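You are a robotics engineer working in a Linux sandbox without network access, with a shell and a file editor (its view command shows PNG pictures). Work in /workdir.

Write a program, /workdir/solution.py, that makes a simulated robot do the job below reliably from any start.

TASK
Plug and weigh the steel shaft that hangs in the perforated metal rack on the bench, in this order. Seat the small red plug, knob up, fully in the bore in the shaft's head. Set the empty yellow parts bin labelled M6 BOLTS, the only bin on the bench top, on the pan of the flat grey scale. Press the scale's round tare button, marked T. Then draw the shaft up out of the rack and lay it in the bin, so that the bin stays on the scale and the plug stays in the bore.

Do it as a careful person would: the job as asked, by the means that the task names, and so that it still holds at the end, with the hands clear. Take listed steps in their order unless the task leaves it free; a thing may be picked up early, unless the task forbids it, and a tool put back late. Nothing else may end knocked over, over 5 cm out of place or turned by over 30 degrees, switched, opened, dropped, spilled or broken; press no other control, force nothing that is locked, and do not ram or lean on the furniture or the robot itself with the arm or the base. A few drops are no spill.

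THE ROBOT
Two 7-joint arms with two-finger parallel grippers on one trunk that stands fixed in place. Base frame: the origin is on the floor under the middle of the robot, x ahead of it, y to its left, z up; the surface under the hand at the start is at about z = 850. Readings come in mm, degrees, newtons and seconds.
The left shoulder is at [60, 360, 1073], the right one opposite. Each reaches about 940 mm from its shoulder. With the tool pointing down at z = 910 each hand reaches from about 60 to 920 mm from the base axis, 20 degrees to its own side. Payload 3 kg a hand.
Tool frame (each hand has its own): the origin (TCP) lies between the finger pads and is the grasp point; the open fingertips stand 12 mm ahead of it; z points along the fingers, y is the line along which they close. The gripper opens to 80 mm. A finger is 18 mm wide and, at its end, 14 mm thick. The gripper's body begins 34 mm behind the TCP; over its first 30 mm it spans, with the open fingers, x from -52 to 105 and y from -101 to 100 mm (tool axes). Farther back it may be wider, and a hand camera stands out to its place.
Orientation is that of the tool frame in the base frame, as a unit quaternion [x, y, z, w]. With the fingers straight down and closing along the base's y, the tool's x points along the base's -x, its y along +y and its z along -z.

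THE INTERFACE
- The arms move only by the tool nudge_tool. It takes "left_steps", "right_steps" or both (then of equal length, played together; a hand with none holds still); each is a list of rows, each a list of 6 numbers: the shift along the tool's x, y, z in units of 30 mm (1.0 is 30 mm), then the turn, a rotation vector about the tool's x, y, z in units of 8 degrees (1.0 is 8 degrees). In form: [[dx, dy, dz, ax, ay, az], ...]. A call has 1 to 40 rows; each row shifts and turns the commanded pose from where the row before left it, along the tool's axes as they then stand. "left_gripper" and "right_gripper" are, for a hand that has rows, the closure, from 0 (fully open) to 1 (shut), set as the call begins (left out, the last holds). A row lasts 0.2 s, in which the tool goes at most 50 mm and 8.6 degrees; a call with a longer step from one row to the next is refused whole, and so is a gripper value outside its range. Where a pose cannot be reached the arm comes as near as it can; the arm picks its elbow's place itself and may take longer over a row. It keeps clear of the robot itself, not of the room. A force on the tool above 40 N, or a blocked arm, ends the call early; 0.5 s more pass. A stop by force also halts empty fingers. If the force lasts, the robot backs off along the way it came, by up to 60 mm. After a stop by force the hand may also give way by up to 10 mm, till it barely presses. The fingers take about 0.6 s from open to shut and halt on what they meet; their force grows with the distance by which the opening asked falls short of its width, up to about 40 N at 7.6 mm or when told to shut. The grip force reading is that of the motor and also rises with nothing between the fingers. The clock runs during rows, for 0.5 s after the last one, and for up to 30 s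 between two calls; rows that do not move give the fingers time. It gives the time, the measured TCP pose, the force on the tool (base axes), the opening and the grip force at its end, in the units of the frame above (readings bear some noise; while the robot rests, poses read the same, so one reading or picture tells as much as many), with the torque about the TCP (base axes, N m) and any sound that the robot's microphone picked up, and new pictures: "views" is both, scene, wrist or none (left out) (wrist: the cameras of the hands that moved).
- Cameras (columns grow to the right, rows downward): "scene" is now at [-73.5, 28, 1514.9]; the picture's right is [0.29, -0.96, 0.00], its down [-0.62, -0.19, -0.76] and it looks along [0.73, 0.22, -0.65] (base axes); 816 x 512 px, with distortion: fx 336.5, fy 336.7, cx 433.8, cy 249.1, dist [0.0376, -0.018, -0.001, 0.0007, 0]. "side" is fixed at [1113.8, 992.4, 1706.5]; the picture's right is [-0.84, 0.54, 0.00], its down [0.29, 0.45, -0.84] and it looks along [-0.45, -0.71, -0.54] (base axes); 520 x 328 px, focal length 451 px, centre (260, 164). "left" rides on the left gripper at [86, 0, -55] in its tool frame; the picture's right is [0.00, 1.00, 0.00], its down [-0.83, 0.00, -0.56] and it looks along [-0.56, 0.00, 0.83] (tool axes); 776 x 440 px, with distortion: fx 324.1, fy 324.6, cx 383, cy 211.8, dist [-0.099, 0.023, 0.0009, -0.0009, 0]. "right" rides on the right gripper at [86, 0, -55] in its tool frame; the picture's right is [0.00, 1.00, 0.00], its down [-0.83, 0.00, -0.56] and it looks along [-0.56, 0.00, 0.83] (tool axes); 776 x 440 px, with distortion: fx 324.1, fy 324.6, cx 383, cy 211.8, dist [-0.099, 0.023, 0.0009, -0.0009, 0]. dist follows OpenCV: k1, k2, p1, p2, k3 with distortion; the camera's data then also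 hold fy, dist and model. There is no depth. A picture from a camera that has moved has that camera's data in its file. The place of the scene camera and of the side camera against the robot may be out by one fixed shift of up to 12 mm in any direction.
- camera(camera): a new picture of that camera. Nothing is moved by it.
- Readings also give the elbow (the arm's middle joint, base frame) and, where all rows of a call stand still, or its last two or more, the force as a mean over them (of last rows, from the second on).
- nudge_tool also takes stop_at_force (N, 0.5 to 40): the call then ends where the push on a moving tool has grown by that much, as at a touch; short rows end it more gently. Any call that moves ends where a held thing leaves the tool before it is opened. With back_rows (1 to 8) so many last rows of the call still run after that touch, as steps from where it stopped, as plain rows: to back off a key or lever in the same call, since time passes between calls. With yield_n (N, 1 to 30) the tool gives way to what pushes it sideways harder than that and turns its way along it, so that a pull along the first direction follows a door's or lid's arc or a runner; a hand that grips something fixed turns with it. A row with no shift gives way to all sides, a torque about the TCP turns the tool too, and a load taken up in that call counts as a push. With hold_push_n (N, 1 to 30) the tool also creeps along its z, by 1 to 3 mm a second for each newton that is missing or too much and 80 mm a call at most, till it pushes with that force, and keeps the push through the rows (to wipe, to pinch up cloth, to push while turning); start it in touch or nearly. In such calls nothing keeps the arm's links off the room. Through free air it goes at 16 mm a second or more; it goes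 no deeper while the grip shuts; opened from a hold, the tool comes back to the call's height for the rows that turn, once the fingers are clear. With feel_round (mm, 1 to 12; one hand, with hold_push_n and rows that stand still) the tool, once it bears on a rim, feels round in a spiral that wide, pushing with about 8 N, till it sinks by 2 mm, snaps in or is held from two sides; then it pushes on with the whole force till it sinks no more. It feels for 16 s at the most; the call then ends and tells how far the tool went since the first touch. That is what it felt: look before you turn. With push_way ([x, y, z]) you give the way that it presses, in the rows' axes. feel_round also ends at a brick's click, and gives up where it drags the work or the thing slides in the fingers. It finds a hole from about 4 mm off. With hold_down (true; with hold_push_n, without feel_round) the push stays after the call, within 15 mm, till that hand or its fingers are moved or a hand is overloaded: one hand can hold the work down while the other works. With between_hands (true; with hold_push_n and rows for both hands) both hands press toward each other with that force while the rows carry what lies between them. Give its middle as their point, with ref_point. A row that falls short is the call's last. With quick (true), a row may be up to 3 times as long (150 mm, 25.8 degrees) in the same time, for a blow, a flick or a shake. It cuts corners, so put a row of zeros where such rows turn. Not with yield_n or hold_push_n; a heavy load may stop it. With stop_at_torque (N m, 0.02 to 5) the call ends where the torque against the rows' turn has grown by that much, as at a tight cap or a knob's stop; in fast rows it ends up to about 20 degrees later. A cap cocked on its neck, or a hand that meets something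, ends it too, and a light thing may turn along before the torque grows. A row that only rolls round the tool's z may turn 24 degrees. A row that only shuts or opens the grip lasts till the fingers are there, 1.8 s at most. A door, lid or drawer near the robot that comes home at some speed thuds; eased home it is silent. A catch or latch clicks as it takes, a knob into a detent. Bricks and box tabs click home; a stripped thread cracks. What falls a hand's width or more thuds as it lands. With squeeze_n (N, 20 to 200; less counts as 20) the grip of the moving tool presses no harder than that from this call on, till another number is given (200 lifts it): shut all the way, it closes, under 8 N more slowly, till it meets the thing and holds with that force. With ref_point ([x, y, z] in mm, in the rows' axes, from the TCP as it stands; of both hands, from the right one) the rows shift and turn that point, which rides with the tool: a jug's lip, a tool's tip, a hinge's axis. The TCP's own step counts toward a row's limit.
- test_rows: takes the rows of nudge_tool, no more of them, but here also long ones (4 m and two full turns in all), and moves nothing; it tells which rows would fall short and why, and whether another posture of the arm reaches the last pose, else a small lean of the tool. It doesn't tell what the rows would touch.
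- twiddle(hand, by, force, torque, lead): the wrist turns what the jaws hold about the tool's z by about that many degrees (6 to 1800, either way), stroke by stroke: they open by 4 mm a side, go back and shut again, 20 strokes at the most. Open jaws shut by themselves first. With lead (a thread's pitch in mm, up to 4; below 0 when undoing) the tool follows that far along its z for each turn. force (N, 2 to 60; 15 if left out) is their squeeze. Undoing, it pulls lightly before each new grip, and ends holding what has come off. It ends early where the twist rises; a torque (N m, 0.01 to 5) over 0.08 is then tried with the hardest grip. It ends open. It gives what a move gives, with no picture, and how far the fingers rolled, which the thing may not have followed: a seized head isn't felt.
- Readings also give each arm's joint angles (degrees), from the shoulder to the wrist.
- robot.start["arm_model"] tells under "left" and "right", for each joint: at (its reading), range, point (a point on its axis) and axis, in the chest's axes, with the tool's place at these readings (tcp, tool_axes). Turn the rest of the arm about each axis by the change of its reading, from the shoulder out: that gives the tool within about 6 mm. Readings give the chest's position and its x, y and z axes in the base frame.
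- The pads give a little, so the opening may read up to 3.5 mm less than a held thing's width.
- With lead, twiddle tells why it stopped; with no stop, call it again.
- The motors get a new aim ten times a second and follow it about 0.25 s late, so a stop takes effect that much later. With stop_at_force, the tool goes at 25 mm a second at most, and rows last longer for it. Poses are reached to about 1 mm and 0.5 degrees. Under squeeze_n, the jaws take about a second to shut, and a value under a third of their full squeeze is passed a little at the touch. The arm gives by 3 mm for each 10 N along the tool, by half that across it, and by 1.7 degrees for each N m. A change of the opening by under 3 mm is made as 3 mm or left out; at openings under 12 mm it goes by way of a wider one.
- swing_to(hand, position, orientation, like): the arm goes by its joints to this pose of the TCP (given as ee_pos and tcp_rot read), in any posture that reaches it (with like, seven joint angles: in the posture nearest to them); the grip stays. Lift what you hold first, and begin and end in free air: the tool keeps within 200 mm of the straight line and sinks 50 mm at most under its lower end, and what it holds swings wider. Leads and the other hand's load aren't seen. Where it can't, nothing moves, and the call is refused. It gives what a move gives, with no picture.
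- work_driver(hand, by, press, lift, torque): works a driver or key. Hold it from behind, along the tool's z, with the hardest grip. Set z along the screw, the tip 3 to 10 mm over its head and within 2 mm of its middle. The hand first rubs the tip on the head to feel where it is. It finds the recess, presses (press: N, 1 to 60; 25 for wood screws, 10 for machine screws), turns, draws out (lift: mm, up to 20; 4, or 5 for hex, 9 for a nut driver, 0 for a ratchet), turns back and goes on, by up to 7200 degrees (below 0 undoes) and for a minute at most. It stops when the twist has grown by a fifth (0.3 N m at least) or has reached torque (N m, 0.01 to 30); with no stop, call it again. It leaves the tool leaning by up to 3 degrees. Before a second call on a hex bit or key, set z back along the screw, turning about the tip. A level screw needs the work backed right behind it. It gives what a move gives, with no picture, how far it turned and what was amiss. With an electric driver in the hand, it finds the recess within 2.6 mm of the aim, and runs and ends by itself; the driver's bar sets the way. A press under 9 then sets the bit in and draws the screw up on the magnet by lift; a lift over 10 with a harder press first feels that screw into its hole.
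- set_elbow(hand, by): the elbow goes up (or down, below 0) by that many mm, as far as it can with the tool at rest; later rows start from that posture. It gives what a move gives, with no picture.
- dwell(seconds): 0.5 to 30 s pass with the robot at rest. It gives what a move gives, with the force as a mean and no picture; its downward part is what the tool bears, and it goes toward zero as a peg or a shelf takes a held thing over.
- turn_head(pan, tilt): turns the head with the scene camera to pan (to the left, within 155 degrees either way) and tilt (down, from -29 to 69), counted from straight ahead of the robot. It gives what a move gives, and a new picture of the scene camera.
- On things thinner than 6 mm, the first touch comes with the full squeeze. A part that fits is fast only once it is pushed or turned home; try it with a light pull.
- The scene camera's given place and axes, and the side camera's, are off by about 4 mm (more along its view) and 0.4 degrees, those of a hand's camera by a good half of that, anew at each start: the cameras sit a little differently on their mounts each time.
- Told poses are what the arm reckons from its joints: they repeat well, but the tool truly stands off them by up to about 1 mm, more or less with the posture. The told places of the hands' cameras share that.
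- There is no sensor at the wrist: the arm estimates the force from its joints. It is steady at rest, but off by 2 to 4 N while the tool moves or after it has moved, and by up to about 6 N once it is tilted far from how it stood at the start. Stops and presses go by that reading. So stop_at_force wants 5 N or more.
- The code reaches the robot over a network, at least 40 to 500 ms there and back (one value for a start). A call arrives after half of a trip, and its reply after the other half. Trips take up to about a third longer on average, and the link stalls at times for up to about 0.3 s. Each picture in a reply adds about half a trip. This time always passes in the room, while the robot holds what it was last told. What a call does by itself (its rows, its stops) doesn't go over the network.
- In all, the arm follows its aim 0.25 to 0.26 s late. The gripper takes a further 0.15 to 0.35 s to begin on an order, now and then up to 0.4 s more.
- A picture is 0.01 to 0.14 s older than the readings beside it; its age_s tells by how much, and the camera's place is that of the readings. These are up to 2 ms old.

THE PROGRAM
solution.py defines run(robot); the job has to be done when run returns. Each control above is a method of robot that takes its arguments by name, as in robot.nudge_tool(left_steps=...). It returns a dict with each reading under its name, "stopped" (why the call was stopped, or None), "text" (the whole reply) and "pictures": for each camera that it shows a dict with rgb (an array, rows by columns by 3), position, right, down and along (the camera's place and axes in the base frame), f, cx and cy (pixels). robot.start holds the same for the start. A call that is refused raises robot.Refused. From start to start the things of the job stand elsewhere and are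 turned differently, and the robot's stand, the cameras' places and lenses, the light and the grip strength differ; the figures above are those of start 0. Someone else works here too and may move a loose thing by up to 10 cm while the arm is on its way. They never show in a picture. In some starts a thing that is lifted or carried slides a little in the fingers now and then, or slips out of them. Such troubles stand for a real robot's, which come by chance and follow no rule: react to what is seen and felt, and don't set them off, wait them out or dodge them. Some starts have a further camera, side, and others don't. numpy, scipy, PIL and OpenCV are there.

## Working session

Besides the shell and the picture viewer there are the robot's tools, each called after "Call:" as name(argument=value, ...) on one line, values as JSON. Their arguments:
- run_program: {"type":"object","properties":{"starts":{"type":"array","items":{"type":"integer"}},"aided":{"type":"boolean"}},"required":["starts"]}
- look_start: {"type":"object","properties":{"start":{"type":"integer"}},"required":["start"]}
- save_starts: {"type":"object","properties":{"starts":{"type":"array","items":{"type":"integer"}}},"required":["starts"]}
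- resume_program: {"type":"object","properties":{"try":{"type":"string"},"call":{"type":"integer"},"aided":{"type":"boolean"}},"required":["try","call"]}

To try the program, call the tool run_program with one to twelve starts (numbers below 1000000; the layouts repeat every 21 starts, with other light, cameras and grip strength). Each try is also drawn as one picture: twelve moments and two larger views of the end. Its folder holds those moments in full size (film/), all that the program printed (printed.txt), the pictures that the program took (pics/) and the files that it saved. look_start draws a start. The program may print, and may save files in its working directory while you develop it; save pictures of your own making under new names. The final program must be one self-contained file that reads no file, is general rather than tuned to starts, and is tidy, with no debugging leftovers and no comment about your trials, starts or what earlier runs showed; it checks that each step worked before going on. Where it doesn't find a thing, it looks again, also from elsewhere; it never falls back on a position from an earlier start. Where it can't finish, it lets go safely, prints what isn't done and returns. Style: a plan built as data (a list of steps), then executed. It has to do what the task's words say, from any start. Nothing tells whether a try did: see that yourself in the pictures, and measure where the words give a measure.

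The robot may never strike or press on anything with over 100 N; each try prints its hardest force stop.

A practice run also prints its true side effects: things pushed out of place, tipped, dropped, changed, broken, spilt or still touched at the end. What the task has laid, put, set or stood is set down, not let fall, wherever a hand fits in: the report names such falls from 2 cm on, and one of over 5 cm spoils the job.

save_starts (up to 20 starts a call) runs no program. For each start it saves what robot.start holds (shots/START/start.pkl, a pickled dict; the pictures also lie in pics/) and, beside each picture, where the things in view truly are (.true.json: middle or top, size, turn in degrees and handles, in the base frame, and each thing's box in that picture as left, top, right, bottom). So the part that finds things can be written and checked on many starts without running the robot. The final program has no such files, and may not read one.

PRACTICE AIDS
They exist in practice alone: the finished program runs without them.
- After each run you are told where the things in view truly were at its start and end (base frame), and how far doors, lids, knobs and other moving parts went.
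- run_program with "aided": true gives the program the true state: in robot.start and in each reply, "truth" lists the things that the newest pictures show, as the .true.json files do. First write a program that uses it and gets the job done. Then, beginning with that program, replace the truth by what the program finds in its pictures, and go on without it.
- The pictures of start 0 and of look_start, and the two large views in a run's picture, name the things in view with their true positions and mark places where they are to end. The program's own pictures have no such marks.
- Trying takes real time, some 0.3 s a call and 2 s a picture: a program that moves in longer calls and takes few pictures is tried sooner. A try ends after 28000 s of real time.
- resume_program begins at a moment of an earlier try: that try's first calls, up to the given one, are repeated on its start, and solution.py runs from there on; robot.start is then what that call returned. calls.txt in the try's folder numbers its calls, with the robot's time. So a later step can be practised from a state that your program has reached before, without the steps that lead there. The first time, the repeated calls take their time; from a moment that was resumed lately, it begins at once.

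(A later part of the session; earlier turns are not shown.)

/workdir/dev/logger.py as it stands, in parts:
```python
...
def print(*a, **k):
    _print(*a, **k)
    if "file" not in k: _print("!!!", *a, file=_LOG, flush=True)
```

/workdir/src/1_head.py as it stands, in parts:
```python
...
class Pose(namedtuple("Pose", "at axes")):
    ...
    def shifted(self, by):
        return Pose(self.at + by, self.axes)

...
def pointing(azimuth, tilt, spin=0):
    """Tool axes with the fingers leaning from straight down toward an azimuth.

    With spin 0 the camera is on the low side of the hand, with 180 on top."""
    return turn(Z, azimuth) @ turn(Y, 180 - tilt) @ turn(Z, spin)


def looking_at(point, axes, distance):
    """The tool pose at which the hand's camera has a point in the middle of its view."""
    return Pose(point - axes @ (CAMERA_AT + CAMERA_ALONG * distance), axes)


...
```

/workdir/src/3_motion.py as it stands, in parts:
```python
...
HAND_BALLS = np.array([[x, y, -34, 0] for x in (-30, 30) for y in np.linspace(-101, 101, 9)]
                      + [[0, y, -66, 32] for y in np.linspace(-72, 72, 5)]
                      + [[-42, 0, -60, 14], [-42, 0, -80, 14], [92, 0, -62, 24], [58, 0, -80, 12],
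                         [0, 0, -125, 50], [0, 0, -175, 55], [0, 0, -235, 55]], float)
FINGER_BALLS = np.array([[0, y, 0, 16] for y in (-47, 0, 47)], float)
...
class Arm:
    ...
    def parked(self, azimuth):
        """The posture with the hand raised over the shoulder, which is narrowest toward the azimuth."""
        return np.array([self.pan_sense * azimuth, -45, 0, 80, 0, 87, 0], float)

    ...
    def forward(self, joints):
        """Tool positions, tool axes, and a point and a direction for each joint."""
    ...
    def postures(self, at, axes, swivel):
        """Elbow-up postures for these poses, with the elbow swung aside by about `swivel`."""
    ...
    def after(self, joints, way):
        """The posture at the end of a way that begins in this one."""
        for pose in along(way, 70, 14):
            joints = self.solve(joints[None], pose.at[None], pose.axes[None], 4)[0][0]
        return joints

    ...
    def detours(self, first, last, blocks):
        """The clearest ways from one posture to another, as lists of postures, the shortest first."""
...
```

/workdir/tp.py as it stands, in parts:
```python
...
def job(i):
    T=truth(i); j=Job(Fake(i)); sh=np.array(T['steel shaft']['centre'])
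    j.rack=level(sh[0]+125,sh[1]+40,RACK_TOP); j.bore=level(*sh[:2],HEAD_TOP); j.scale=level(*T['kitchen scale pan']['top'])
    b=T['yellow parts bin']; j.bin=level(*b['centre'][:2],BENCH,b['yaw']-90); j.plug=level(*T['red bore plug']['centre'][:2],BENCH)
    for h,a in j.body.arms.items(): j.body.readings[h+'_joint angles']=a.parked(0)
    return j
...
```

Call:
run_program(starts=[2,3,23,24,25,26,28,29,30,32,33,38])

```text
start 2: the program ran to its end; ended at 270 s after 150 calls; force stops 0; side effects: none; picture: runs/043_start2/film.png
truly, at the start (base frame, mm): red bore plug middle [495.0, -231.0, 867.0], turned 2.0 degrees; shaft bore at A4 top [650.0, 232.0, 999.0], turned -90.0 degrees; yellow parts bin middle [455.0, 274.0, 893.0], turned -3.0 degrees; kitchen scale pan top [473.0, 20.0, 868.0], turned -90.0 degrees; kitchen scale tare button middle [369.0, -35.0, 869.0], slid to -0.0 (shut 0.0, open 2.0); steel shaft middle [650.0, 232.0, 948.0], turned -16.0 degrees; kitchen scale middle [455.0, 20.0, 859.0], turned -90.0 degrees
truly, at the end (base frame, mm): red bore plug middle [650.0, 232.0, 1039.0], turned 41.0 degrees; shaft bore at A4 top [650.0, 232.0, 999.0], turned -89.0 degrees; yellow parts bin middle [483.0, 21.0, 911.0], turned 1.0 degrees; kitchen scale pan top [473.0, 20.0, 868.0], turned -90.0 degrees; kitchen scale tare button middle [369.0, -35.0, 869.0], slid to -0.0 (shut 0.0, open 2.0); steel shaft middle [650.0, 232.0, 948.0], turned -15.0 degrees; kitchen scale middle [455.0, 20.0, 859.0], turned -90.0 degrees
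truly, parts that move: kitchen scale tare button slides from 0 (shut) to 2 (open) mm: -0 at the start, -0 to -0 on the way, -0 at the end; clamp wedge bolt slides from 0 (shut) to 72 (open) mm: 0 at the start, 0 to 0 on the way, 0 at the end; right bench drawer slides from 0 (shut) to 340 (open) mm: 0 at the start, 0 to 0 on the way, 0 at the end; left bench drawer slides from 0 (shut) to 340 (open) mm: 0 at the start, 0 to 0 on the way, 0 at the end
seat the plug in the shaft's bore: hook: dropped at [-134. -103. -101.]
seat the plug in the shaft's bore: the fingers have no good hold of the plug
Done.

start 3: the program ran to its end; ended at 296 s after 135 calls; force stops 0; side effects: none; picture: runs/043_start3/film.png
truly, at the start (base frame, mm): red bore plug middle [509.0, -323.0, 867.0], turned -33.0 degrees; shaft bore at A4 top [700.0, 282.0, 999.0], turned -90.0 degrees; yellow parts bin middle [522.0, 392.0, 893.0], turned 25.0 degrees; kitchen scale pan top [523.0, 70.0, 868.0], turned -90.0 degrees; kitchen scale tare button middle [419.0, 15.0, 869.0], slid to -0.0 (shut 0.0, open 2.0); steel shaft middle [700.0, 282.0, 948.0], turned -16.0 degrees
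truly, at the end (base frame, mm): red bore plug middle [700.0, 282.0, 1039.0], turned -83.0 degrees; shaft bore at A4 top [700.0, 282.0, 999.0], turned -90.0 degrees; yellow parts bin middle [533.0, 73.0, 911.0], turned 1.0 degrees; kitchen scale pan top [523.0, 70.0, 868.0], turned -90.0 degrees; kitchen scale tare button middle [419.0, 15.0, 869.0], slid to -0.0 (shut 0.0, open 2.0); steel shaft middle [700.0, 282.0, 948.0], turned -16.0 degrees; kitchen scale middle [505.0, 70.0, 859.0], turned -90.0 degrees
truly, parts that move: kitchen scale tare button slides from 0 (shut) to 2 (open) mm: -0 at the start, -0 to -0 on the way, -0 at the end; clamp wedge bolt slides from 0 (shut) to 72 (open) mm: 0 at the start, 0 to 0 on the way, 0 at the end; right bench drawer slides from 0 (shut) to 340 (open) mm: 0 at the start, 0 to 0 on the way, 0 at the end; left bench drawer slides from 0 (shut) to 340 (open) mm: 0 at the start, 0 to 0 on the way, 0 at the end; leak tester start button slides from 0 (shut) to 4 (open) mm: -0 at the start, -0 to -0 on the way, -0 at the end; leak tester power switch turns from 0 (shut) to 90 (open) degrees: 0 at the start, 0 to 0 on the way, 0 at the end
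seat the plug in the shaft's bore: hook: dropped at [-100.  -67.  -76.]
Done.

start 23: the program ran to its end; ended at 269 s after 150 calls; force stops 0; side effects: none; picture: runs/043_start23/film.png
truly, at the start (base frame, mm): red bore plug middle [495.0, -231.0, 867.0], turned 2.0 degrees; shaft bore at A4 top [650.0, 232.0, 999.0], turned -90.0 degrees; yellow parts bin middle [454.0, 274.0, 893.0], turned -3.0 degrees; kitchen scale pan top [473.0, 20.0, 868.0], turned -90.0 degrees; kitchen scale tare button middle [369.0, -35.0, 869.0], slid to -0.0 (shut 0.0, open 2.0); steel shaft middle [650.0, 232.0, 948.0], turned -16.0 degrees; kitchen scale middle [455.0, 20.0, 859.0], turned -90.0 degrees
truly, at the end (base frame, mm): red bore plug middle [650.0, 232.0, 1039.0], turned -82.0 degrees; shaft bore at A4 top [650.0, 232.0, 999.0], turned -90.0 degrees; yellow parts bin middle [480.0, 21.0, 911.0], turned 1.0 degrees; kitchen scale pan top [473.0, 20.0, 868.0], turned -90.0 degrees; kitchen scale tare button middle [369.0, -35.0, 869.0], slid to -0.0 (shut 0.0, open 2.0); steel shaft middle [650.0, 232.0, 948.0], turned -16.0 degrees; kitchen scale middle [455.0, 20.0, 859.0], turned -90.0 degrees
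truly, parts that move: kitchen scale tare button slides from 0 (shut) to 2 (open) mm: -0 at the start, -0 to -0 on the way, -0 at the end; clamp wedge bolt slides from 0 (shut) to 72 (open) mm: 0 at the start, 0 to 0 on the way, 0 at the end; right bench drawer slides from 0 (shut) to 340 (open) mm: 0 at the start, 0 to 0 on the way, 0 at the end; leak tester start button slides from 0 (shut) to 4 (open) mm: -0 at the start, -0 to -0 on the way, -0 at the end; left bench drawer slides from 0 (shut) to 340 (open) mm: 0 at the start, 0 to 0 on the way, 0 at the end; leak tester power switch turns from 0 (shut) to 90 (open) degrees: 0 at the start, 0 to 0 on the way, 0 at the end; laser marker start button slides from 0 (shut) to 4 (open) mm: -0 at the start, -0 to -0 on the way, -0 at the end; laser marker door turns from 0 (shut) to 115 (open) degrees: 0 at the start, 0 to 0 on the way, 0 at the end
seat the plug in the shaft's bore: hook: dropped at [-93. -64. -76.]
Done.

start 24: the program ran to its end; ended at 182 s after 103 calls; force stops 0; side effects: none; picture: runs/043_start24/film.png
truly, at the start (base frame, mm): red bore plug middle [509.0, -323.0, 867.0], turned -33.0 degrees; shaft bore at A4 top [700.0, 282.0, 999.0], turned -90.0 degrees; yellow parts bin middle [522.0, 392.0, 893.0], turned 25.0 degrees; kitchen scale pan top [523.0, 70.0, 868.0], turned -90.0 degrees; kitchen scale tare button middle [419.0, 15.0, 869.0], slid to -0.0 (shut 0.0, open 2.0); steel shaft middle [700.0, 282.0, 948.0], turned -16.0 degrees; kitchen scale middle [505.0, 70.0, 859.0], turned -90.0 degrees
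truly, at the end (base frame, mm): red bore plug middle [700.0, 282.0, 1039.0], turned 4.0 degrees; shaft bore at A4 top [700.0, 282.0, 999.0], turned -90.0 degrees; yellow parts bin middle [533.0, 73.0, 911.0], turned 1.0 degrees; kitchen scale pan top [523.0, 70.0, 868.0], turned -90.0 degrees; kitchen scale tare button middle [419.0, 15.0, 869.0], slid to -0.0 (shut 0.0, open 2.0); steel shaft middle [700.0, 282.0, 948.0], turned -16.0 degrees; kitchen scale middle [505.0, 70.0, 859.0], turned -90.0 degrees
truly, parts that move: kitchen scale tare button slides from 0 (shut) to 2 (open) mm: -0 at the start, -0 to -0 on the way, -0 at the end; clamp wedge bolt slides from 0 (shut) to 72 (open) mm: 0 at the start, 0 to 0 on the way, 0 at the end; right bench drawer slides from 0 (shut) to 340 (open) mm: 0 at the start, 0 to 0 on the way, 0 at the end; left bench drawer slides from 0 (shut) to 340 (open) mm: 0 at the start, 0 to 0 on the way, 0 at the end; leak tester start button slides from 0 (shut) to 4 (open) mm: -0 at the start, -0 to -0 on the way, -0 at the end; leak tester power switch turns from 0 (shut) to 90 (open) degrees: 0 at the start, 0 to 0 on the way, 0 at the end
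seat the plug in the shaft's bore: hook: dropped at [-123.  -99. -101.]
Done.

start 25: the program ran to its end; ended at 278 s after 115 calls; force stops 0; side effects: none; picture: runs/043_start25/film.png
truly, at the start (base frame, mm): red bore plug middle [766.0, -382.0, 867.0], turned -24.0 degrees; shaft bore at A4 top [900.0, 182.0, 999.0], turned -90.0 degrees; yellow parts bin middle [663.0, 310.0, 893.0], turned 5.0 degrees; kitchen scale pan top [723.0, -30.0, 868.0], turned -90.0 degrees; kitchen scale tare button middle [619.0, -85.0, 869.0], slid to -0.0 (shut 0.0, open 2.0); steel shaft middle [900.0, 182.0, 948.0], turned -16.0 degrees; kitchen scale middle [705.0, -30.0, 859.0], turned -90.0 degrees
truly, at the end (base frame, mm): red bore plug middle [829.0, 48.0, 867.0], turned -155.0 degrees; shaft bore at A4 top [900.0, 182.0, 999.0], turned -90.0 degrees; yellow parts bin middle [663.0, 310.0, 893.0], turned 5.0 degrees; kitchen scale pan top [723.0, -30.0, 868.0], turned -90.0 degrees; kitchen scale tare button middle [619.0, -85.0, 869.0], slid to -0.0 (shut 0.0, open 2.0); steel shaft middle [900.0, 182.0, 948.0], turned -16.0 degrees
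truly, parts that move: kitchen scale tare button slides from 0 (shut) to 2 (open) mm: -0 at the start, -0 to -0 on the way, -0 at the end; clamp wedge bolt slides from 0 (shut) to 72 (open) mm: 0 at the start, 0 to 0 on the way, 0 at the end; right bench drawer slides from 0 (shut) to 340 (open) mm: 0 at the start, 0 to 0 on the way, 0 at the end
seat the plug in the shaft's bore: hook: dropped at [-110.  -74. -111.]
seat the plug in the shaft's bore: the fingers have no good hold of the plug
seat the plug in the shaft's bore: no arm can take the plug
seat the plug in the shaft's bore: no arm can take the plug
seat the plug in the shaft's bore: no arm can take the plug
seat the plug in the shaft's bore: no arm can take the plug
seat the plug in the shaft's bore: no arm can take the plug
seat the plug in the shaft's bore: no arm can take the plug
seat the plug in the shaft's bore: no arm can take the plug
seat the plug in the shaft's bore: no arm can take the plug
seat the plug in the shaft's bore: no arm can take the plug
seat the plug in the shaft's bore: no arm can take the plug
seat the plug in the shaft's bore: no arm can take the plug
Not done: seat the plug in the shaft's bore

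start 26: the program ran to its end; ended at 280 s after 134 calls; force stops 0; side effects: none; picture: runs/043_start26/film.png
truly, at the start (base frame, mm): red bore plug middle [418.0, -255.0, 867.0], turned -40.0 degrees; shaft bore at A4 top [600.0, 82.0, 999.0], turned -90.0 degrees; yellow parts bin middle [418.0, 252.0, 893.0], turned -150.0 degrees; kitchen scale pan top [423.0, -130.0, 868.0], turned -90.0 degrees; kitchen scale tare button middle [319.0, -185.0, 869.0], slid to -0.0 (shut 0.0, open 2.0); steel shaft middle [600.0, 82.0, 948.0], turned -16.0 degrees; clamp wedge bolt middle [770.0, 440.0, 1138.0], slid to 0.0 (shut 0.0, open 72.0); black jar lid middle [920.0, -280.0, 934.0], turned -90.0 degrees; inspection stamp middle [855.0, -205.0, 887.0], turned -90.0 degrees; steel parts dish middle [760.0, -450.0, 871.0], turned -90.0 degrees
truly, at the end (base frame, mm): red bore plug middle [600.0, 82.0, 1039.0], turned -38.0 degrees; shaft bore at A4 top [600.0, 82.0, 999.0], turned -90.0 degrees; yellow parts bin middle [434.0, -132.0, 911.0], turned 180.0 degrees; kitchen scale pan top [423.0, -130.0, 868.0], turned -90.0 degrees; kitchen scale tare button middle [319.0, -185.0, 869.0], slid to -0.0 (shut 0.0, open 2.0); steel shaft middle [600.0, 82.0, 948.0], turned -16.0 degrees; kitchen scale middle [405.0, -130.0, 859.0], turned -90.0 degrees
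truly, parts that move: kitchen scale tare button slides from 0 (shut) to 2 (open) mm: -0 at the start, -0 to -0 on the way, -0 at the end; clamp wedge bolt slides from 0 (shut) to 72 (open) mm: 0 at the start, 0 to 0 on the way, 0 at the end; right bench drawer slides from 0 (shut) to 340 (open) mm: 0 at the start, 0 to 0 on the way, 0 at the end; leak tester start button slides from 0 (shut) to 4 (open) mm: -0 at the start, -0 to -0 on the way, -0 at the end; left bench drawer slides from 0 (shut) to 340 (open) mm: 0 at the start, 0 to 0 on the way, 0 at the end
seat the plug in the shaft's bore: hook: dropped at [-125.  -69.  -86.]
Done.

start 28: the program ran to its end; ended at 283 s after 148 calls; force stops 0; side effects: none; picture: runs/043_start28/film.png
truly, at the start (base frame, mm): red bore plug middle [768.0, -379.0, 867.0], turned 122.0 degrees; shaft bore at A4 top [900.0, 182.0, 999.0], turned -90.0 degrees; yellow parts bin middle [716.0, 215.0, 893.0], turned -19.0 degrees; kitchen scale pan top [723.0, -30.0, 868.0], turned -90.0 degrees; kitchen scale tare button middle [619.0, -85.0, 869.0], slid to -0.0 (shut 0.0, open 2.0); steel shaft middle [900.0, 182.0, 948.0], turned -16.0 degrees
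truly, at the end (base frame, mm): red bore plug middle [900.0, 182.0, 1039.0], turned 136.0 degrees; shaft bore at A4 top [900.0, 182.0, 999.0], turned -90.0 degrees; yellow parts bin middle [733.0, -32.0, 911.0], turned -179.0 degrees; kitchen scale pan top [723.0, -30.0, 868.0], turned -90.0 degrees; kitchen scale tare button middle [619.0, -85.0, 869.0], slid to -0.0 (shut 0.0, open 2.0); steel shaft middle [900.0, 182.0, 948.0], turned -16.0 degrees; kitchen scale middle [705.0, -30.0, 859.0], turned -90.0 degrees
truly, parts that move: kitchen scale tare button slides from 0 (shut) to 2 (open) mm: -0 at the start, -0 to -0 on the way, -0 at the end; clamp wedge bolt slides from 0 (shut) to 72 (open) mm: 0 at the start, 0 to 0 on the way, 0 at the end; right bench drawer slides from 0 (shut) to 340 (open) mm: 0 at the start, 0 to 0 on the way, 0 at the end; left bench drawer slides from 0 (shut) to 340 (open) mm: 0 at the start, 0 to 0 on the way, 0 at the end; leak tester start button slides from 0 (shut) to 4 (open) mm: -0 at the start, -0 to -0 on the way, -0 at the end; leak tester power switch turns from 0 (shut) to 90 (open) degrees: 0 at the start, 0 to 0 on the way, 0 at the end
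seat the plug in the shaft's bore: hook: dropped at [-118.  -74.  -86.]
Done.

start 29: the program ran to its end; ended at 215 s after 122 calls; force stops 0; side effects: none; picture: runs/043_start29/film.png
truly, at the start (base frame, mm): red bore plug middle [506.0, -214.0, 867.0], turned -104.0 degrees; shaft bore at A4 top [800.0, 282.0, 999.0], turned -90.0 degrees; yellow parts bin middle [609.0, 309.0, 893.0], turned -152.0 degrees; kitchen scale pan top [623.0, 70.0, 868.0], turned -90.0 degrees; kitchen scale tare button middle [519.0, 15.0, 869.0], slid to -0.0 (shut 0.0, open 2.0); steel shaft middle [800.0, 282.0, 948.0], turned -16.0 degrees; kitchen scale middle [605.0, 70.0, 859.0], turned -90.0 degrees
truly, at the end (base frame, mm): red bore plug middle [800.0, 282.0, 1039.0], turned -158.0 degrees; shaft bore at A4 top [800.0, 282.0, 999.0], turned -90.0 degrees; yellow parts bin middle [635.0, 67.0, 911.0], turned -180.0 degrees; kitchen scale pan top [623.0, 70.0, 868.0], turned -90.0 degrees; kitchen scale tare button middle [519.0, 15.0, 869.0], slid to -0.0 (shut 0.0, open 2.0); steel shaft middle [800.0, 282.0, 948.0], turned -16.0 degrees; kitchen scale middle [605.0, 70.0, 859.0], turned -90.0 degrees
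truly, parts that move: kitchen scale tare button slides from 0 (shut) to 2 (open) mm: -0 at the start, -0 to -0 on the way, -0 at the end; clamp wedge bolt slides from 0 (shut) to 72 (open) mm: 0 at the start, 0 to 0 on the way, 0 at the end; right bench drawer slides from 0 (shut) to 340 (open) mm: 0 at the start, 0 to 0 on the way, 0 at the end; left bench drawer slides from 0 (shut) to 340 (open) mm: 0 at the start, 0 to 0 on the way, 0 at the end; leak tester start button slides from 0 (shut) to 4 (open) mm: -0 at the start, -0 to -0 on the way, -0 at the end; leak tester power switch turns from 0 (shut) to 90 (open) degrees: 0 at the start, 0 to 0 on the way, 0 at the end
seat the plug in the shaft's bore: hook: dropped at [ -98.  -95. -101.]
Done.

start 30: the program ran to its end; ended at 186 s after 112 calls; force stops 0; side effects: none; picture: runs/043_start30/film.png
truly, at the start (base frame, mm): red bore plug middle [335.0, -274.0, 867.0], turned 65.0 degrees; shaft bore at A4 top [550.0, 232.0, 999.0], turned -90.0 degrees; yellow parts bin middle [356.0, 329.0, 893.0], turned -163.0 degrees; kitchen scale pan top [373.0, 20.0, 868.0], turned -90.0 degrees; kitchen scale tare button middle [269.0, -35.0, 869.0], slid to -0.0 (shut 0.0, open 2.0); steel shaft middle [550.0, 232.0, 948.0], turned -16.0 degrees; clamp wedge bolt middle [720.0, 590.0, 1138.0], slid to 0.0 (shut 0.0, open 72.0); red sealing clamp middle [791.0, 700.0, 1232.0], turned to 100.0 degrees (shut 0.0, open 100.0); kitchen scale middle [355.0, 20.0, 859.0], turned -90.0 degrees
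truly, at the end (base frame, mm): red bore plug middle [550.0, 232.0, 1039.0], turned 64.0 degrees; shaft bore at A4 top [550.0, 232.0, 999.0], turned -89.0 degrees; yellow parts bin middle [383.0, 21.0, 911.0], turned -179.0 degrees; kitchen scale pan top [373.0, 20.0, 868.0], turned -90.0 degrees; kitchen scale tare button middle [269.0, -35.0, 869.0], slid to -0.0 (shut 0.0, open 2.0); steel shaft middle [550.0, 232.0, 948.0], turned -15.0 degrees; kitchen scale middle [355.0, 20.0, 859.0], turned -90.0 degrees
truly, parts that move: kitchen scale tare button slides from 0 (shut) to 2 (open) mm: -0 at the start, -0 to -0 on the way, -0 at the end; clamp wedge bolt slides from 0 (shut) to 72 (open) mm: 0 at the start, 0 to 0 on the way, 0 at the end; red sealing clamp turns from 0 (shut) to 100 (open) degrees: 100 at the start, 100 to 100 on the way, 100 at the end; right bench drawer slides from 0 (shut) to 340 (open) mm: 0 at the start, 0 to 0 on the way, 0 at the end; left bench drawer slides from 0 (shut) to 340 (open) mm: 0 at the start, 0 to 0 on the way, 0 at the end; leak tester start button slides from 0 (shut) to 4 (open) mm: -0 at the start, -0 to -0 on the way, -0 at the end
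seat the plug in the shaft's bore: hook: dropped at [-117.  -81. -101.]
Done.

start 32: the program ran to its end; ended at 297 s after 167 calls; force stops 1, the hardest at 61 N; side effects: none; picture: runs/043_start32/film.png
truly, at the start (base frame, mm): red bore plug middle [641.0, -707.0, 867.0], turned -22.0 degrees; shaft bore at A4 top [750.0, -168.0, 999.0], turned -90.0 degrees; yellow parts bin middle [575.0, 42.0, 893.0], turned -169.0 degrees; kitchen scale pan top [573.0, -380.0, 868.0], turned -90.0 degrees; kitchen scale tare button middle [469.0, -435.0, 869.0], slid to -0.0 (shut 0.0, open 2.0); steel shaft middle [750.0, -168.0, 948.0], turned -16.0 degrees; kitchen scale middle [555.0, -380.0, 859.0], turned -90.0 degrees
truly, at the end (base frame, mm): red bore plug middle [750.0, -168.0, 1039.0], turned 17.0 degrees; shaft bore at A4 top [750.0, -168.0, 999.0], turned -90.0 degrees; yellow parts bin middle [582.0, -375.0, 911.0], turned -178.0 degrees; kitchen scale pan top [573.0, -380.0, 868.0], turned -90.0 degrees; kitchen scale tare button middle [469.0, -435.0, 869.0], slid to -0.0 (shut 0.0, open 2.0); steel shaft middle [750.0, -168.0, 948.0], turned -16.0 degrees; kitchen scale middle [555.0, -380.0, 859.0], turned -90.0 degrees
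truly, parts that move: kitchen scale tare button slides from 0 (shut) to 2 (open) mm: -0 at the start, -0 to -0 on the way, -0 at the end; clamp wedge bolt slides from 0 (shut) to 72 (open) mm: 0 at the start, 0 to 0 on the way, 0 at the end; right bench drawer slides from 0 (shut) to 340 (open) mm: 0 at the start, 0 to 0 on the way, 0 at the end; leak tester start button slides from 0 (shut) to 4 (open) mm: -0 at the start, -0 to -0 on the way, -0 at the end; left bench drawer slides from 0 (shut) to 340 (open) mm: 0 at the start, 0 to 0 on the way, 0 at the end; leak tester power switch turns from 0 (shut) to 90 (open) degrees: 0 at the start, 0 to 0 on the way, 0 at the end
seat the plug in the shaft's bore: hook: dropped at [-123.  -38. -111.]
seat the plug in the shaft's bore: stopped (right hand): the force on the tool passed its limit at 61 N (the readings are from after the stop); the commanded pose is now the measured one
set the bin on the scale: the fingers have no good hold of the bin
Done.

start 33: the program ran to its end; ended at 239 s after 133 calls; force stops 0; side effects: none; picture: runs/043_start33/film.png
truly, at the start (base frame, mm): red bore plug middle [648.0, -243.0, 867.0], turned 110.0 degrees; shaft bore at A4 top [750.0, 332.0, 999.0], turned -90.0 degrees; yellow parts bin middle [538.0, 532.0, 893.0], turned -47.0 degrees; kitchen scale pan top [573.0, 120.0, 868.0], turned -90.0 degrees; kitchen scale tare button middle [469.0, 65.0, 869.0], slid to -0.0 (shut 0.0, open 2.0); steel shaft middle [750.0, 332.0, 948.0], turned -16.0 degrees; kitchen scale middle [555.0, 120.0, 859.0], turned -90.0 degrees
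truly, at the end (base frame, mm): red bore plug middle [750.0, 332.0, 1039.0], turned -56.0 degrees; shaft bore at A4 top [750.0, 332.0, 999.0], turned -90.0 degrees; yellow parts bin middle [582.0, 122.0, 911.0], turned 0.0 degrees; kitchen scale pan top [573.0, 120.0, 868.0], turned -90.0 degrees; kitchen scale tare button middle [469.0, 65.0, 869.0], slid to -0.0 (shut 0.0, open 2.0); steel shaft middle [750.0, 332.0, 948.0], turned -16.0 degrees; kitchen scale middle [555.0, 120.0, 859.0], turned -90.0 degrees
truly, parts that move: kitchen scale tare button slides from 0 (shut) to 2 (open) mm: -0 at the start, -0 to -0 on the way, -0 at the end; clamp wedge bolt slides from 0 (shut) to 72 (open) mm: 0 at the start, 0 to 0 on the way, 0 at the end; right bench drawer slides from 0 (shut) to 340 (open) mm: 0 at the start, 0 to 0 on the way, 0 at the end; leak tester start button slides from 0 (shut) to 4 (open) mm: -0 at the start, -0 to -0 on the way, -0 at the end; left bench drawer slides from 0 (shut) to 340 (open) mm: 0 at the start, 0 to 0 on the way, 0 at the end; leak tester power switch turns from 0 (shut) to 90 (open) degrees: 0 at the start, 0 to 0 on the way, 0 at the end; laser marker door turns from 0 (shut) to 115 (open) degrees: 0 at the start, 0 to 0 on the way, 0 at the end
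seat the plug in the shaft's bore: hook: dropped at [-122.  -40. -111.]
Done.

start 38: the program ran to its end; ended at 319 s after 163 calls; force stops 0; side effects: none; picture: runs/043_start38/film.png
truly, at the start (base frame, mm): red bore plug middle [373.0, -395.0, 867.0], turned 55.0 degrees; shaft bore at A4 top [550.0, 32.0, 999.0], turned -90.0 degrees; yellow parts bin middle [348.0, 212.0, 893.0], turned -170.0 degrees; kitchen scale pan top [373.0, -180.0, 868.0], turned -90.0 degrees; kitchen scale tare button middle [269.0, -235.0, 869.0], slid to -0.0 (shut 0.0, open 2.0); steel shaft middle [550.0, 32.0, 948.0], turned -16.0 degrees; clamp wedge bolt middle [720.0, 390.0, 1138.0], slid to 0.0 (shut 0.0, open 72.0); red sealing clamp middle [791.0, 500.0, 1232.0], turned to 100.0 degrees (shut 0.0, open 100.0)
truly, at the end (base frame, mm): red bore plug middle [550.0, 32.0, 1039.0], turned 71.0 degrees; shaft bore at A4 top [550.0, 32.0, 999.0], turned -90.0 degrees; yellow parts bin middle [380.0, -182.0, 911.0], turned 179.0 degrees; kitchen scale pan top [373.0, -181.0, 868.0], turned -90.0 degrees; kitchen scale tare button middle [268.0, -235.0, 869.0], slid to -0.0 (shut 0.0, open 2.0); steel shaft middle [550.0, 32.0, 948.0], turned -16.0 degrees; kitchen scale middle [355.0, -181.0, 859.0], turned -90.0 degrees
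truly, parts that move: kitchen scale tare button slides from 0 (shut) to 2 (open) mm: -0 at the start, -0 to -0 on the way, -0 at the end; clamp wedge bolt slides from 0 (shut) to 72 (open) mm: 0 at the start, 0 to 0 on the way, 0 at the end; red sealing clamp turns from 0 (shut) to 100 (open) degrees: 100 at the start, 100 to 100 on the way, 100 at the end; right bench drawer slides from 0 (shut) to 340 (open) mm: 0 at the start, 0 to 0 on the way, 0 at the end; leak tester start button slides from 0 (shut) to 4 (open) mm: -0 at the start, -0 to -0 on the way, -0 at the end; left bench drawer slides from 0 (shut) to 340 (open) mm: 0 at the start, 0 to 0 on the way, 0 at the end
seat the plug in the shaft's bore: hook: dropped at [-134.  -78. -121.]
seat the plug in the shaft's bore: the plug is not where it was
Done.
```

```bash
cd /workdir && n=$(grep -B1 '!!! seat.*61 N' runs/043_start32/log.txt | head -1 | awk '{print $1}'); echo $n; grep -B22 -A6 '!!! seat.*61 N' runs/043_start32/log.txt | cut -c1-190
```

```text
61
 46 t=87 travel>travel>swing r [ 616.8 -249.9  969.4] F[ 0.3  0.9 -1.1] g50.0 dJ0
 47 t=87 hover_over_plug>begin>can_follow test ok
 48 t=88 approach_plug>hover_over_plug>move r [ 616.4 -250.5  904. ] F[ 0.4 -0.1 -1.2] g50.0 |J6,14,8,141,16,-2,-19|
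 49 t=88 approach_plug>hover_over_plug>picture camera {'camera': 'right'}
      find_plug_on_shaft -> None (0.1s)
        share 0.81/0.58
      find_loose_plug -> [ 664.5 -223.7  875.3] yaw -29.9 lean 126.5 (0.6s)
 50 t=90 approach_plug>hover_over_plug>move r [ 613.3 -250.2  904.2] F[-0.2  0.7 -1.5] g50.0 |J2,14,12,141,17,-2,-21|
 51 t=90 approach_plug>hover_over_plug>picture camera {'camera': 'right'}
      find_plug_on_shaft -> None (0.1s)
        share 0.80/0.58
      find_loose_plug -> [ 664.2 -223.8  875.3] yaw -29.4 lean 126.5 (0.6s)
 52 t=92 seat_plug>take_plug>move r [ 628.8 -245.9  895. ] F[-0.6  0.2 -1.1] g50.0 |J2,17,12,138,16,-3,-22|
 53 t=96 seat_plug>take_plug>feel r [ 673.6 -232.   870.4] F[ 0.4 -1.4 -0.3] g50.0 |J7,26,6,128,14,-2,-20|
 54 t=98 take_plug>grasp>grip r [ 673.6 -232.1  869.7] F[ 0.5 -1.  -0.7] g32.9 |J7,26,6,128,14,-2,-20|
 55 t=102 _drop>carry>move r [ 572.9 -374.5  917.6] F[ 2.8  0.6 -1.3] g32.9 |J85,48,-79,133,29,42,75|
 56 t=106 seat_plug>settle>feel r [ 572.9 -374.9  887.6] F[ 4.1 -1.  -1.5] g32.9 |J81,49,-74,133,30,40,75| STOP stopped in row 13 (right hand): the force on the tool changed by as much as wa
 57 t=107 seat_plug>settle>feel r [ 572.8 -374.8  887.6] F[ 4.5 -0.9 -1.4] g32.9 |J81,49,-74,133,30,40,75| STOP stopped in row 3 (right hand): the force on the tool changed by as much as was
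 58 t=109 seat_plug>release>grip r [ 572.8 -374.9  887.6] F[ 4.2 -1.  -1.6] g49.7 |J81,49,-74,133,30,40,75|
 59 t=110 attempt>seat_plug>rise r [ 572.8 -374.8  917.6] F[ 3.  -1.5 -1.4] g49.7 |J84,48,-79,133,28,43,75|
 60 t=111 attempt>seat_plug>move r [ 572.8 -374.6  987.8] F[ 2.7 -0.1 -1.5] g49.7 |J91,46,-90,131,24,51,74|
 61 t=113 swing>swing>swing r [ 539.3 -383.3  925.6] F[ 1.  -0.2  7.4] g49.3 dJ10 STOP stopped (right hand): the force on the tool passed its limit at 61 N (the readings are from after the s
!!! seat the plug in the shaft's bore: stopped (right hand): the force on the tool passed its limit at 61 N (the readings are from after the stop); the commanded pose is now the measured one
 62 t=115 attempt>make_safe>rise r [ 541.  -381.5 1054.3] F[ 2.4  1.1 -0.9] g49.7 |J94,28,-99,123,12,73,65|
 63 t=117 travel>swing>swing r [ 604.9 -379.2 1237.4] F[ 0.3  1.  -0.9] g49.7 dJ2
 64 t=120 travel>travel>swing r [ 270.7 -360.6 1680.8] F[ 2.   0.6 -0.7] g49.7 dJ1
 65 t=121 views>overview>head_picture turn_head {'pan': -5.1, 'tilt': 34.1}
 66 t=124 travel>swing>swing r [ 558.7 -369.1 1399.8] F[ 0.6  1.2 -0.8] g49.7 dJ1
 67 t=126 travel>travel>swing r [ 604.4 -379.4 1027.3] F[ 1.   0.5 -1. ] g49.7 dJ1
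```

```bash
cd /workdir && grep -B26 -A22 '!!! seat.*no good hold' runs/043_start25/log.txt | grep -v 'dJ[0-9]$\|None (' | sed 's/|J[^|]*|//' | cut -c1-170;  grep -B14 '!!! seat.*no good hold' runs/043_start2/log.txt | grep -v 'dJ[0-9]$\|None (' | sed 's/|J[^|]*|//' | cut -c1-170
```

```text
 56 t=110 close_up>inspect>picture camera {'camera': 'left'}
      find_loose_plug -> [750.4 111.6 850. ] yaw 0.0 (0.1s)
 58 t=113 close_up>inspect>picture camera {'camera': 'left'}
        share 0.97/0.65
      find_bin -> [667.2 309.7 850. ] yaw -85.3 (0.1s)
      choose(168) -> ('left', 6, 'hold=-180/135@[ 0.   0.  35.8] pick=60 goal=bore put=-37 lean=0 steep=0 slant=0') (0.5s)
      choose(168) -> ('left', 6, 'hold=-180/135@[ 0.   0.  35.8] pick=60 goal=bore put=-37 lean=0 steep=0 slant=0') (0.5s)
 60 t=118 sight_bore>begin>can_follow test ok
 61 t=120 approach_plug>sight_bore>move l [ 902.6  179.8 1087.3] F[ 3.  -1.  -1.4] g79.7 
 62 t=120 approach_plug>sight_bore>picture camera {'camera': 'left'}
      find_bore -> [ 902.   178.5 1038. ] yaw 0.0 (0.0s)
 63 t=122 approach_plug>sight_bore>rise l [ 902.2  179.6 1157.2] F[ 1.8  0.1 -2.6] g79.7 
 66 t=127 hover_over_plug>begin>can_follow test ok
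 67 t=128 approach_plug>hover_over_plug>move l [750.4 111.8 920. ] F[-1.2  1.8 -2.5] g49.7 
 68 t=128 approach_plug>hover_over_plug>picture camera {'camera': 'left'}
      find_loose_plug -> [749.5 113.8 850. ] yaw 0.0 (0.1s)
 69 t=130 seat_plug>take_plug>move l [748.7 114.1 911. ] F[-1.4  1.5 -2. ] g49.7 
 70 t=132 seat_plug>take_plug>feel l [749.5 113.8 885.8] F[-2.6  0.5 -0.3] g49.7 
 71 t=135 take_plug>grasp>grip l [749.5 113.7 886. ] F[-2.6  0.4 -0.2] g11.1 
 72 t=139 _drop>carry>move l [ 803.5  118.5 1070.7] F[ 2.1 -1.9 -3.2] g0.0  STOP stopped in row 15 (left hand): the held thing left the tool; the commanded pose is now th
!!! seat the plug in the shaft's bore: the fingers have no good hold of the plug
 73 t=140 attempt>make_safe>rise l [ 803.9  118.2 1098.3] F[ 0.3 -0.1 -2.4] g0.0 
 76 t=147 views>overview>head_picture turn_head {'pan': -8.1, 'tilt': 47.9}
 79 t=153 close_up>inspect>picture camera {'camera': 'left'}
        share 0.90/0.58
      find_loose_plug -> [833.1  30.4 862.6] yaw 91.5 lean 76.0 (0.6s)
!!! seat the plug in the shaft's bore: no arm can take the plug
 80 t=161 attempt>make_safe>rise l [ 771.2   49.3 1097.6] F[-0.4  1.1 -1.8] g0.0 
 82 t=162 close_up>inspect>picture camera {'camera': 'left'}
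        share 0.95/0.58
 66 t=119 approach_plug>hover_over_plug>picture camera {'camera': 'right'}
      find_loose_plug -> [521.  129.1 850. ] yaw 0.0 (0.1s)
 67 t=121 seat_plug>take_plug>move r [521.2 128.6 912.3] F[ 1.2  0.  -0.5] g49.5 
 68 t=122 seat_plug>take_plug>move r [520.9 129.6 910.9] F[ 0.4  0.6 -1.2] g49.5 
 69 t=124 seat_plug>take_plug>feel r [520.5 128.7 885.4] F[ 0.4 -0.1 -0.2] g49.5 
 70 t=126 take_plug>grasp>grip r [520.7 128.6 885.8] F[1.2 0.4 0.1] g10.9 
 71 t=129 _drop>carry>move r [ 653.5  233.2 1087.1] F[-0.5  1.   1.2] g10.9 
 72 t=130 seat_plug>insert_plug>rise r [ 653.3  233.4 1117.5] F[ 0.1  1.2 -0.3] g10.9 
 73 t=130 seat_plug>insert_plug>picture camera {'camera': 'right'}
        share 0.97/0.4
      find_held_plug -> [ 654.3  232.3 1081.5] yaw 20.0 (0.1s)
 74 t=132 _drop>carry>move r [ 653.9  229.5 1086.1] F[ 0.7  0.6 -1.5] g10.9 
 75 t=134 seat_plug>insert_plug>feel r [ 654.   229.6 1080.7] F[2.9 1.8 0.5] g0.0  STOP stopped in row 5 (right hand): the held thing left the tool; the commanded pose is
 76 t=136 seat_plug>insert_plug>press_along r [ 656.7  224.5 1079.6] F[2.  2.5 5.4] g0.0 
!!! seat the plug in the shaft's bore: the fingers have no good hold of the plug
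```

```bash
cd /workdir && cat > /tmp/t12.py <<'EOF'
import sys; sys.path.insert(0,'/workdir')
from tp import *
j=job(11); arm=j.body.arms['right']; J=np.array([91,46,-90,131,24,51,74.]); print(arm.pose(J).at)
blocks=j.body.arms['left'].parked_blocks+j.blocks()
goals={'park':arm.parked(0)}
p=np.array([573,-375,885.])
for spin in (0,180):
    pose=looking_at(p,pointing(0,10+(34 if spin else -34),spin),230); goals[spin]=arm.postures(pose.at[None],pose.axes[None],0)[0][0]
def rep(first,last):
    for d in arm.detours(first,last,blocks)[:3]:
        st=[first,*d]; trail=np.concatenate([np.linspace(a,b,25) for a,b in zip(st,st[1:])])
        room=arm.room(trail,blocks,np.r_[HAND_BALLS,FINGER_BALLS]); print('    n',len(d),'room0 %.0f min %.0f'%(room[0],room.min()),'zmin %.0f'%arm.forward(trail)[0][:,2].min(),arm.forward(trail)[0][[3,6,9,12]].round(0).tolist())
for k,g in goals.items():
    print(k,g); rep(J,g)
    for up in (100,200):
        print('  up',up); P=arm.pose(J); rep(arm.after(J,[P,P.shifted(up*Z)]),g)
EOF
python3 /tmp/t12.py
```

```text
[ 573.2 -376.5  989.1]
park [  0. -45.   0.  80.   0.  87.   0.]
    n 2 room0 23 min 20 zmin 922 [[559.0, -375.0, 945.0], [549.0, -362.0, 923.0], [544.0, -344.0, 926.0], [544.0, -327.0, 952.0]]
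  up 100
    n 1 room0 105 min 41 zmin 1037 [[592.0, -374.0, 1043.0], [610.0, -362.0, 1042.0], [628.0, -353.0, 1091.0], [634.0, -360.0, 1188.0]]
    n 3 room0 105 min 38 zmin 944 [[562.0, -390.0, 1040.0], [548.0, -394.0, 1000.0], [533.0, -391.0, 971.0], [519.0, -383.0, 952.0]]
    n 2 room0 105 min 38 zmin 944 [[548.0, -397.0, 1000.0], [518.0, -388.0, 952.0], [497.0, -366.0, 946.0], [484.0, -345.0, 976.0]]
  up 200
    n 1 room0 195 min 105 zmin 1116 [[598.0, -392.0, 1132.0], [616.0, -393.0, 1116.0], [628.0, -393.0, 1148.0], [627.0, -400.0, 1227.0]]
    n 2 room0 195 min 54 zmin 1040 [[576.0, -400.0, 1120.0], [571.0, -409.0, 1070.0], [564.0, -405.0, 1044.0], [559.0, -396.0, 1043.0]]
    n 3 room0 195 min 53 zmin 997 [[571.0, -397.0, 1133.0], [563.0, -408.0, 1085.0], [551.0, -411.0, 1047.0], [539.0, -408.0, 1020.0]]
0 [ -1.4  13.9  -0.  104.3  -0.6  85.8  -1.2]
    n 2 room0 23 min -6 zmin 897 [[538.0, -384.0, 923.0], [508.0, -369.0, 897.0], [491.0, -346.0, 910.0], [483.0, -331.0, 954.0]]
    n 2 room0 23 min -7 zmin 897 [[538.0, -381.0, 923.0], [508.0, -362.0, 897.0], [491.0, -337.0, 910.0], [482.0, -319.0, 954.0]]
    n 2 room0 23 min -7 zmin 897 [[538.0, -378.0, 923.0], [508.0, -356.0, 897.0], [490.0, -328.0, 910.0], [481.0, -307.0, 954.0]]
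  up 100
    n 3 room0 105 min 38 zmin 944 [[562.0, -390.0, 1040.0], [548.0, -394.0, 1000.0], [533.0, -391.0, 971.0], [519.0, -383.0, 952.0]]
    n 2 room0 105 min 38 zmin 944 [[547.0, -398.0, 1000.0], [518.0, -390.0, 952.0], [497.0, -368.0, 946.0], [484.0, -348.0, 976.0]]
    n 2 room0 105 min 38 zmin 944 [[548.0, -394.0, 1000.0], [519.0, -383.0, 952.0], [497.0, -359.0, 946.0], [483.0, -335.0, 976.0]]
  up 200
    n 2 room0 195 min 39 zmin 995 [[572.0, -403.0, 1116.0], [562.0, -415.0, 1058.0], [549.0, -415.0, 1018.0], [536.0, -407.0, 998.0]]
    n 3 room0 195 min 53 zmin 997 [[571.0, -397.0, 1133.0], [563.0, -408.0, 1085.0], [551.0, -411.0, 1047.0], [539.0, -408.0, 1020.0]]
    n 2 room0 195 min 54 zmin 997 [[562.0, -412.0, 1085.0], [538.0, -415.0, 1020.0], [515.0, -398.0, 997.0], [497.0, -378.0, 1013.0]]
180 [   6.9  -16.9   -8.3  168.4    3.5  -15.7 -185.9]
    n 2 room0 23 min -1 zmin 897 [[538.0, -385.0, 923.0], [508.0, -369.0, 897.0], [491.0, -347.0, 910.0], [483.0, -332.0, 954.0]]
    n 2 room0 23 min -6 zmin 897 [[538.0, -381.0, 923.0], [508.0, -363.0, 897.0], [491.0, -337.0, 910.0], [482.0, -320.0, 954.0]]
    n 2 room0 23 min -7 zmin 897 [[538.0, -378.0, 923.0], [508.0, -356.0, 897.0], [490.0, -328.0, 910.0], [481.0, -307.0, 954.0]]
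  up 100
    n 3 room0 105 min 38 zmin 944 [[562.0, -390.0, 1040.0], [548.0, -394.0, 1000.0], [533.0, -391.0, 971.0], [519.0, -383.0, 952.0]]
    n 2 room0 105 min 38 zmin 944 [[547.0, -398.0, 1000.0], [518.0, -390.0, 952.0], [497.0, -368.0, 946.0], [484.0, -348.0, 976.0]]
    n 2 room0 105 min 38 zmin 944 [[548.0, -394.0, 1000.0], [519.0, -383.0, 952.0], [497.0, -359.0, 946.0], [483.0, -335.0, 976.0]]
  up 200
    n 2 room0 195 min 45 zmin 960 [[573.0, -412.0, 1107.0], [562.0, -428.0, 1041.0], [546.0, -429.0, 993.0], [533.0, -418.0, 966.0]]
    n 3 room0 195 min 53 zmin 997 [[571.0, -397.0, 1133.0], [563.0, -408.0, 1085.0], [551.0, -411.0, 1047.0], [539.0, -408.0, 1020.0]]
    n 2 room0 195 min 53 zmin 997 [[562.0, -412.0, 1085.0], [538.0, -415.0, 1020.0], [515.0, -399.0, 997.0], [497.0, -378.0, 1013.0]]
```

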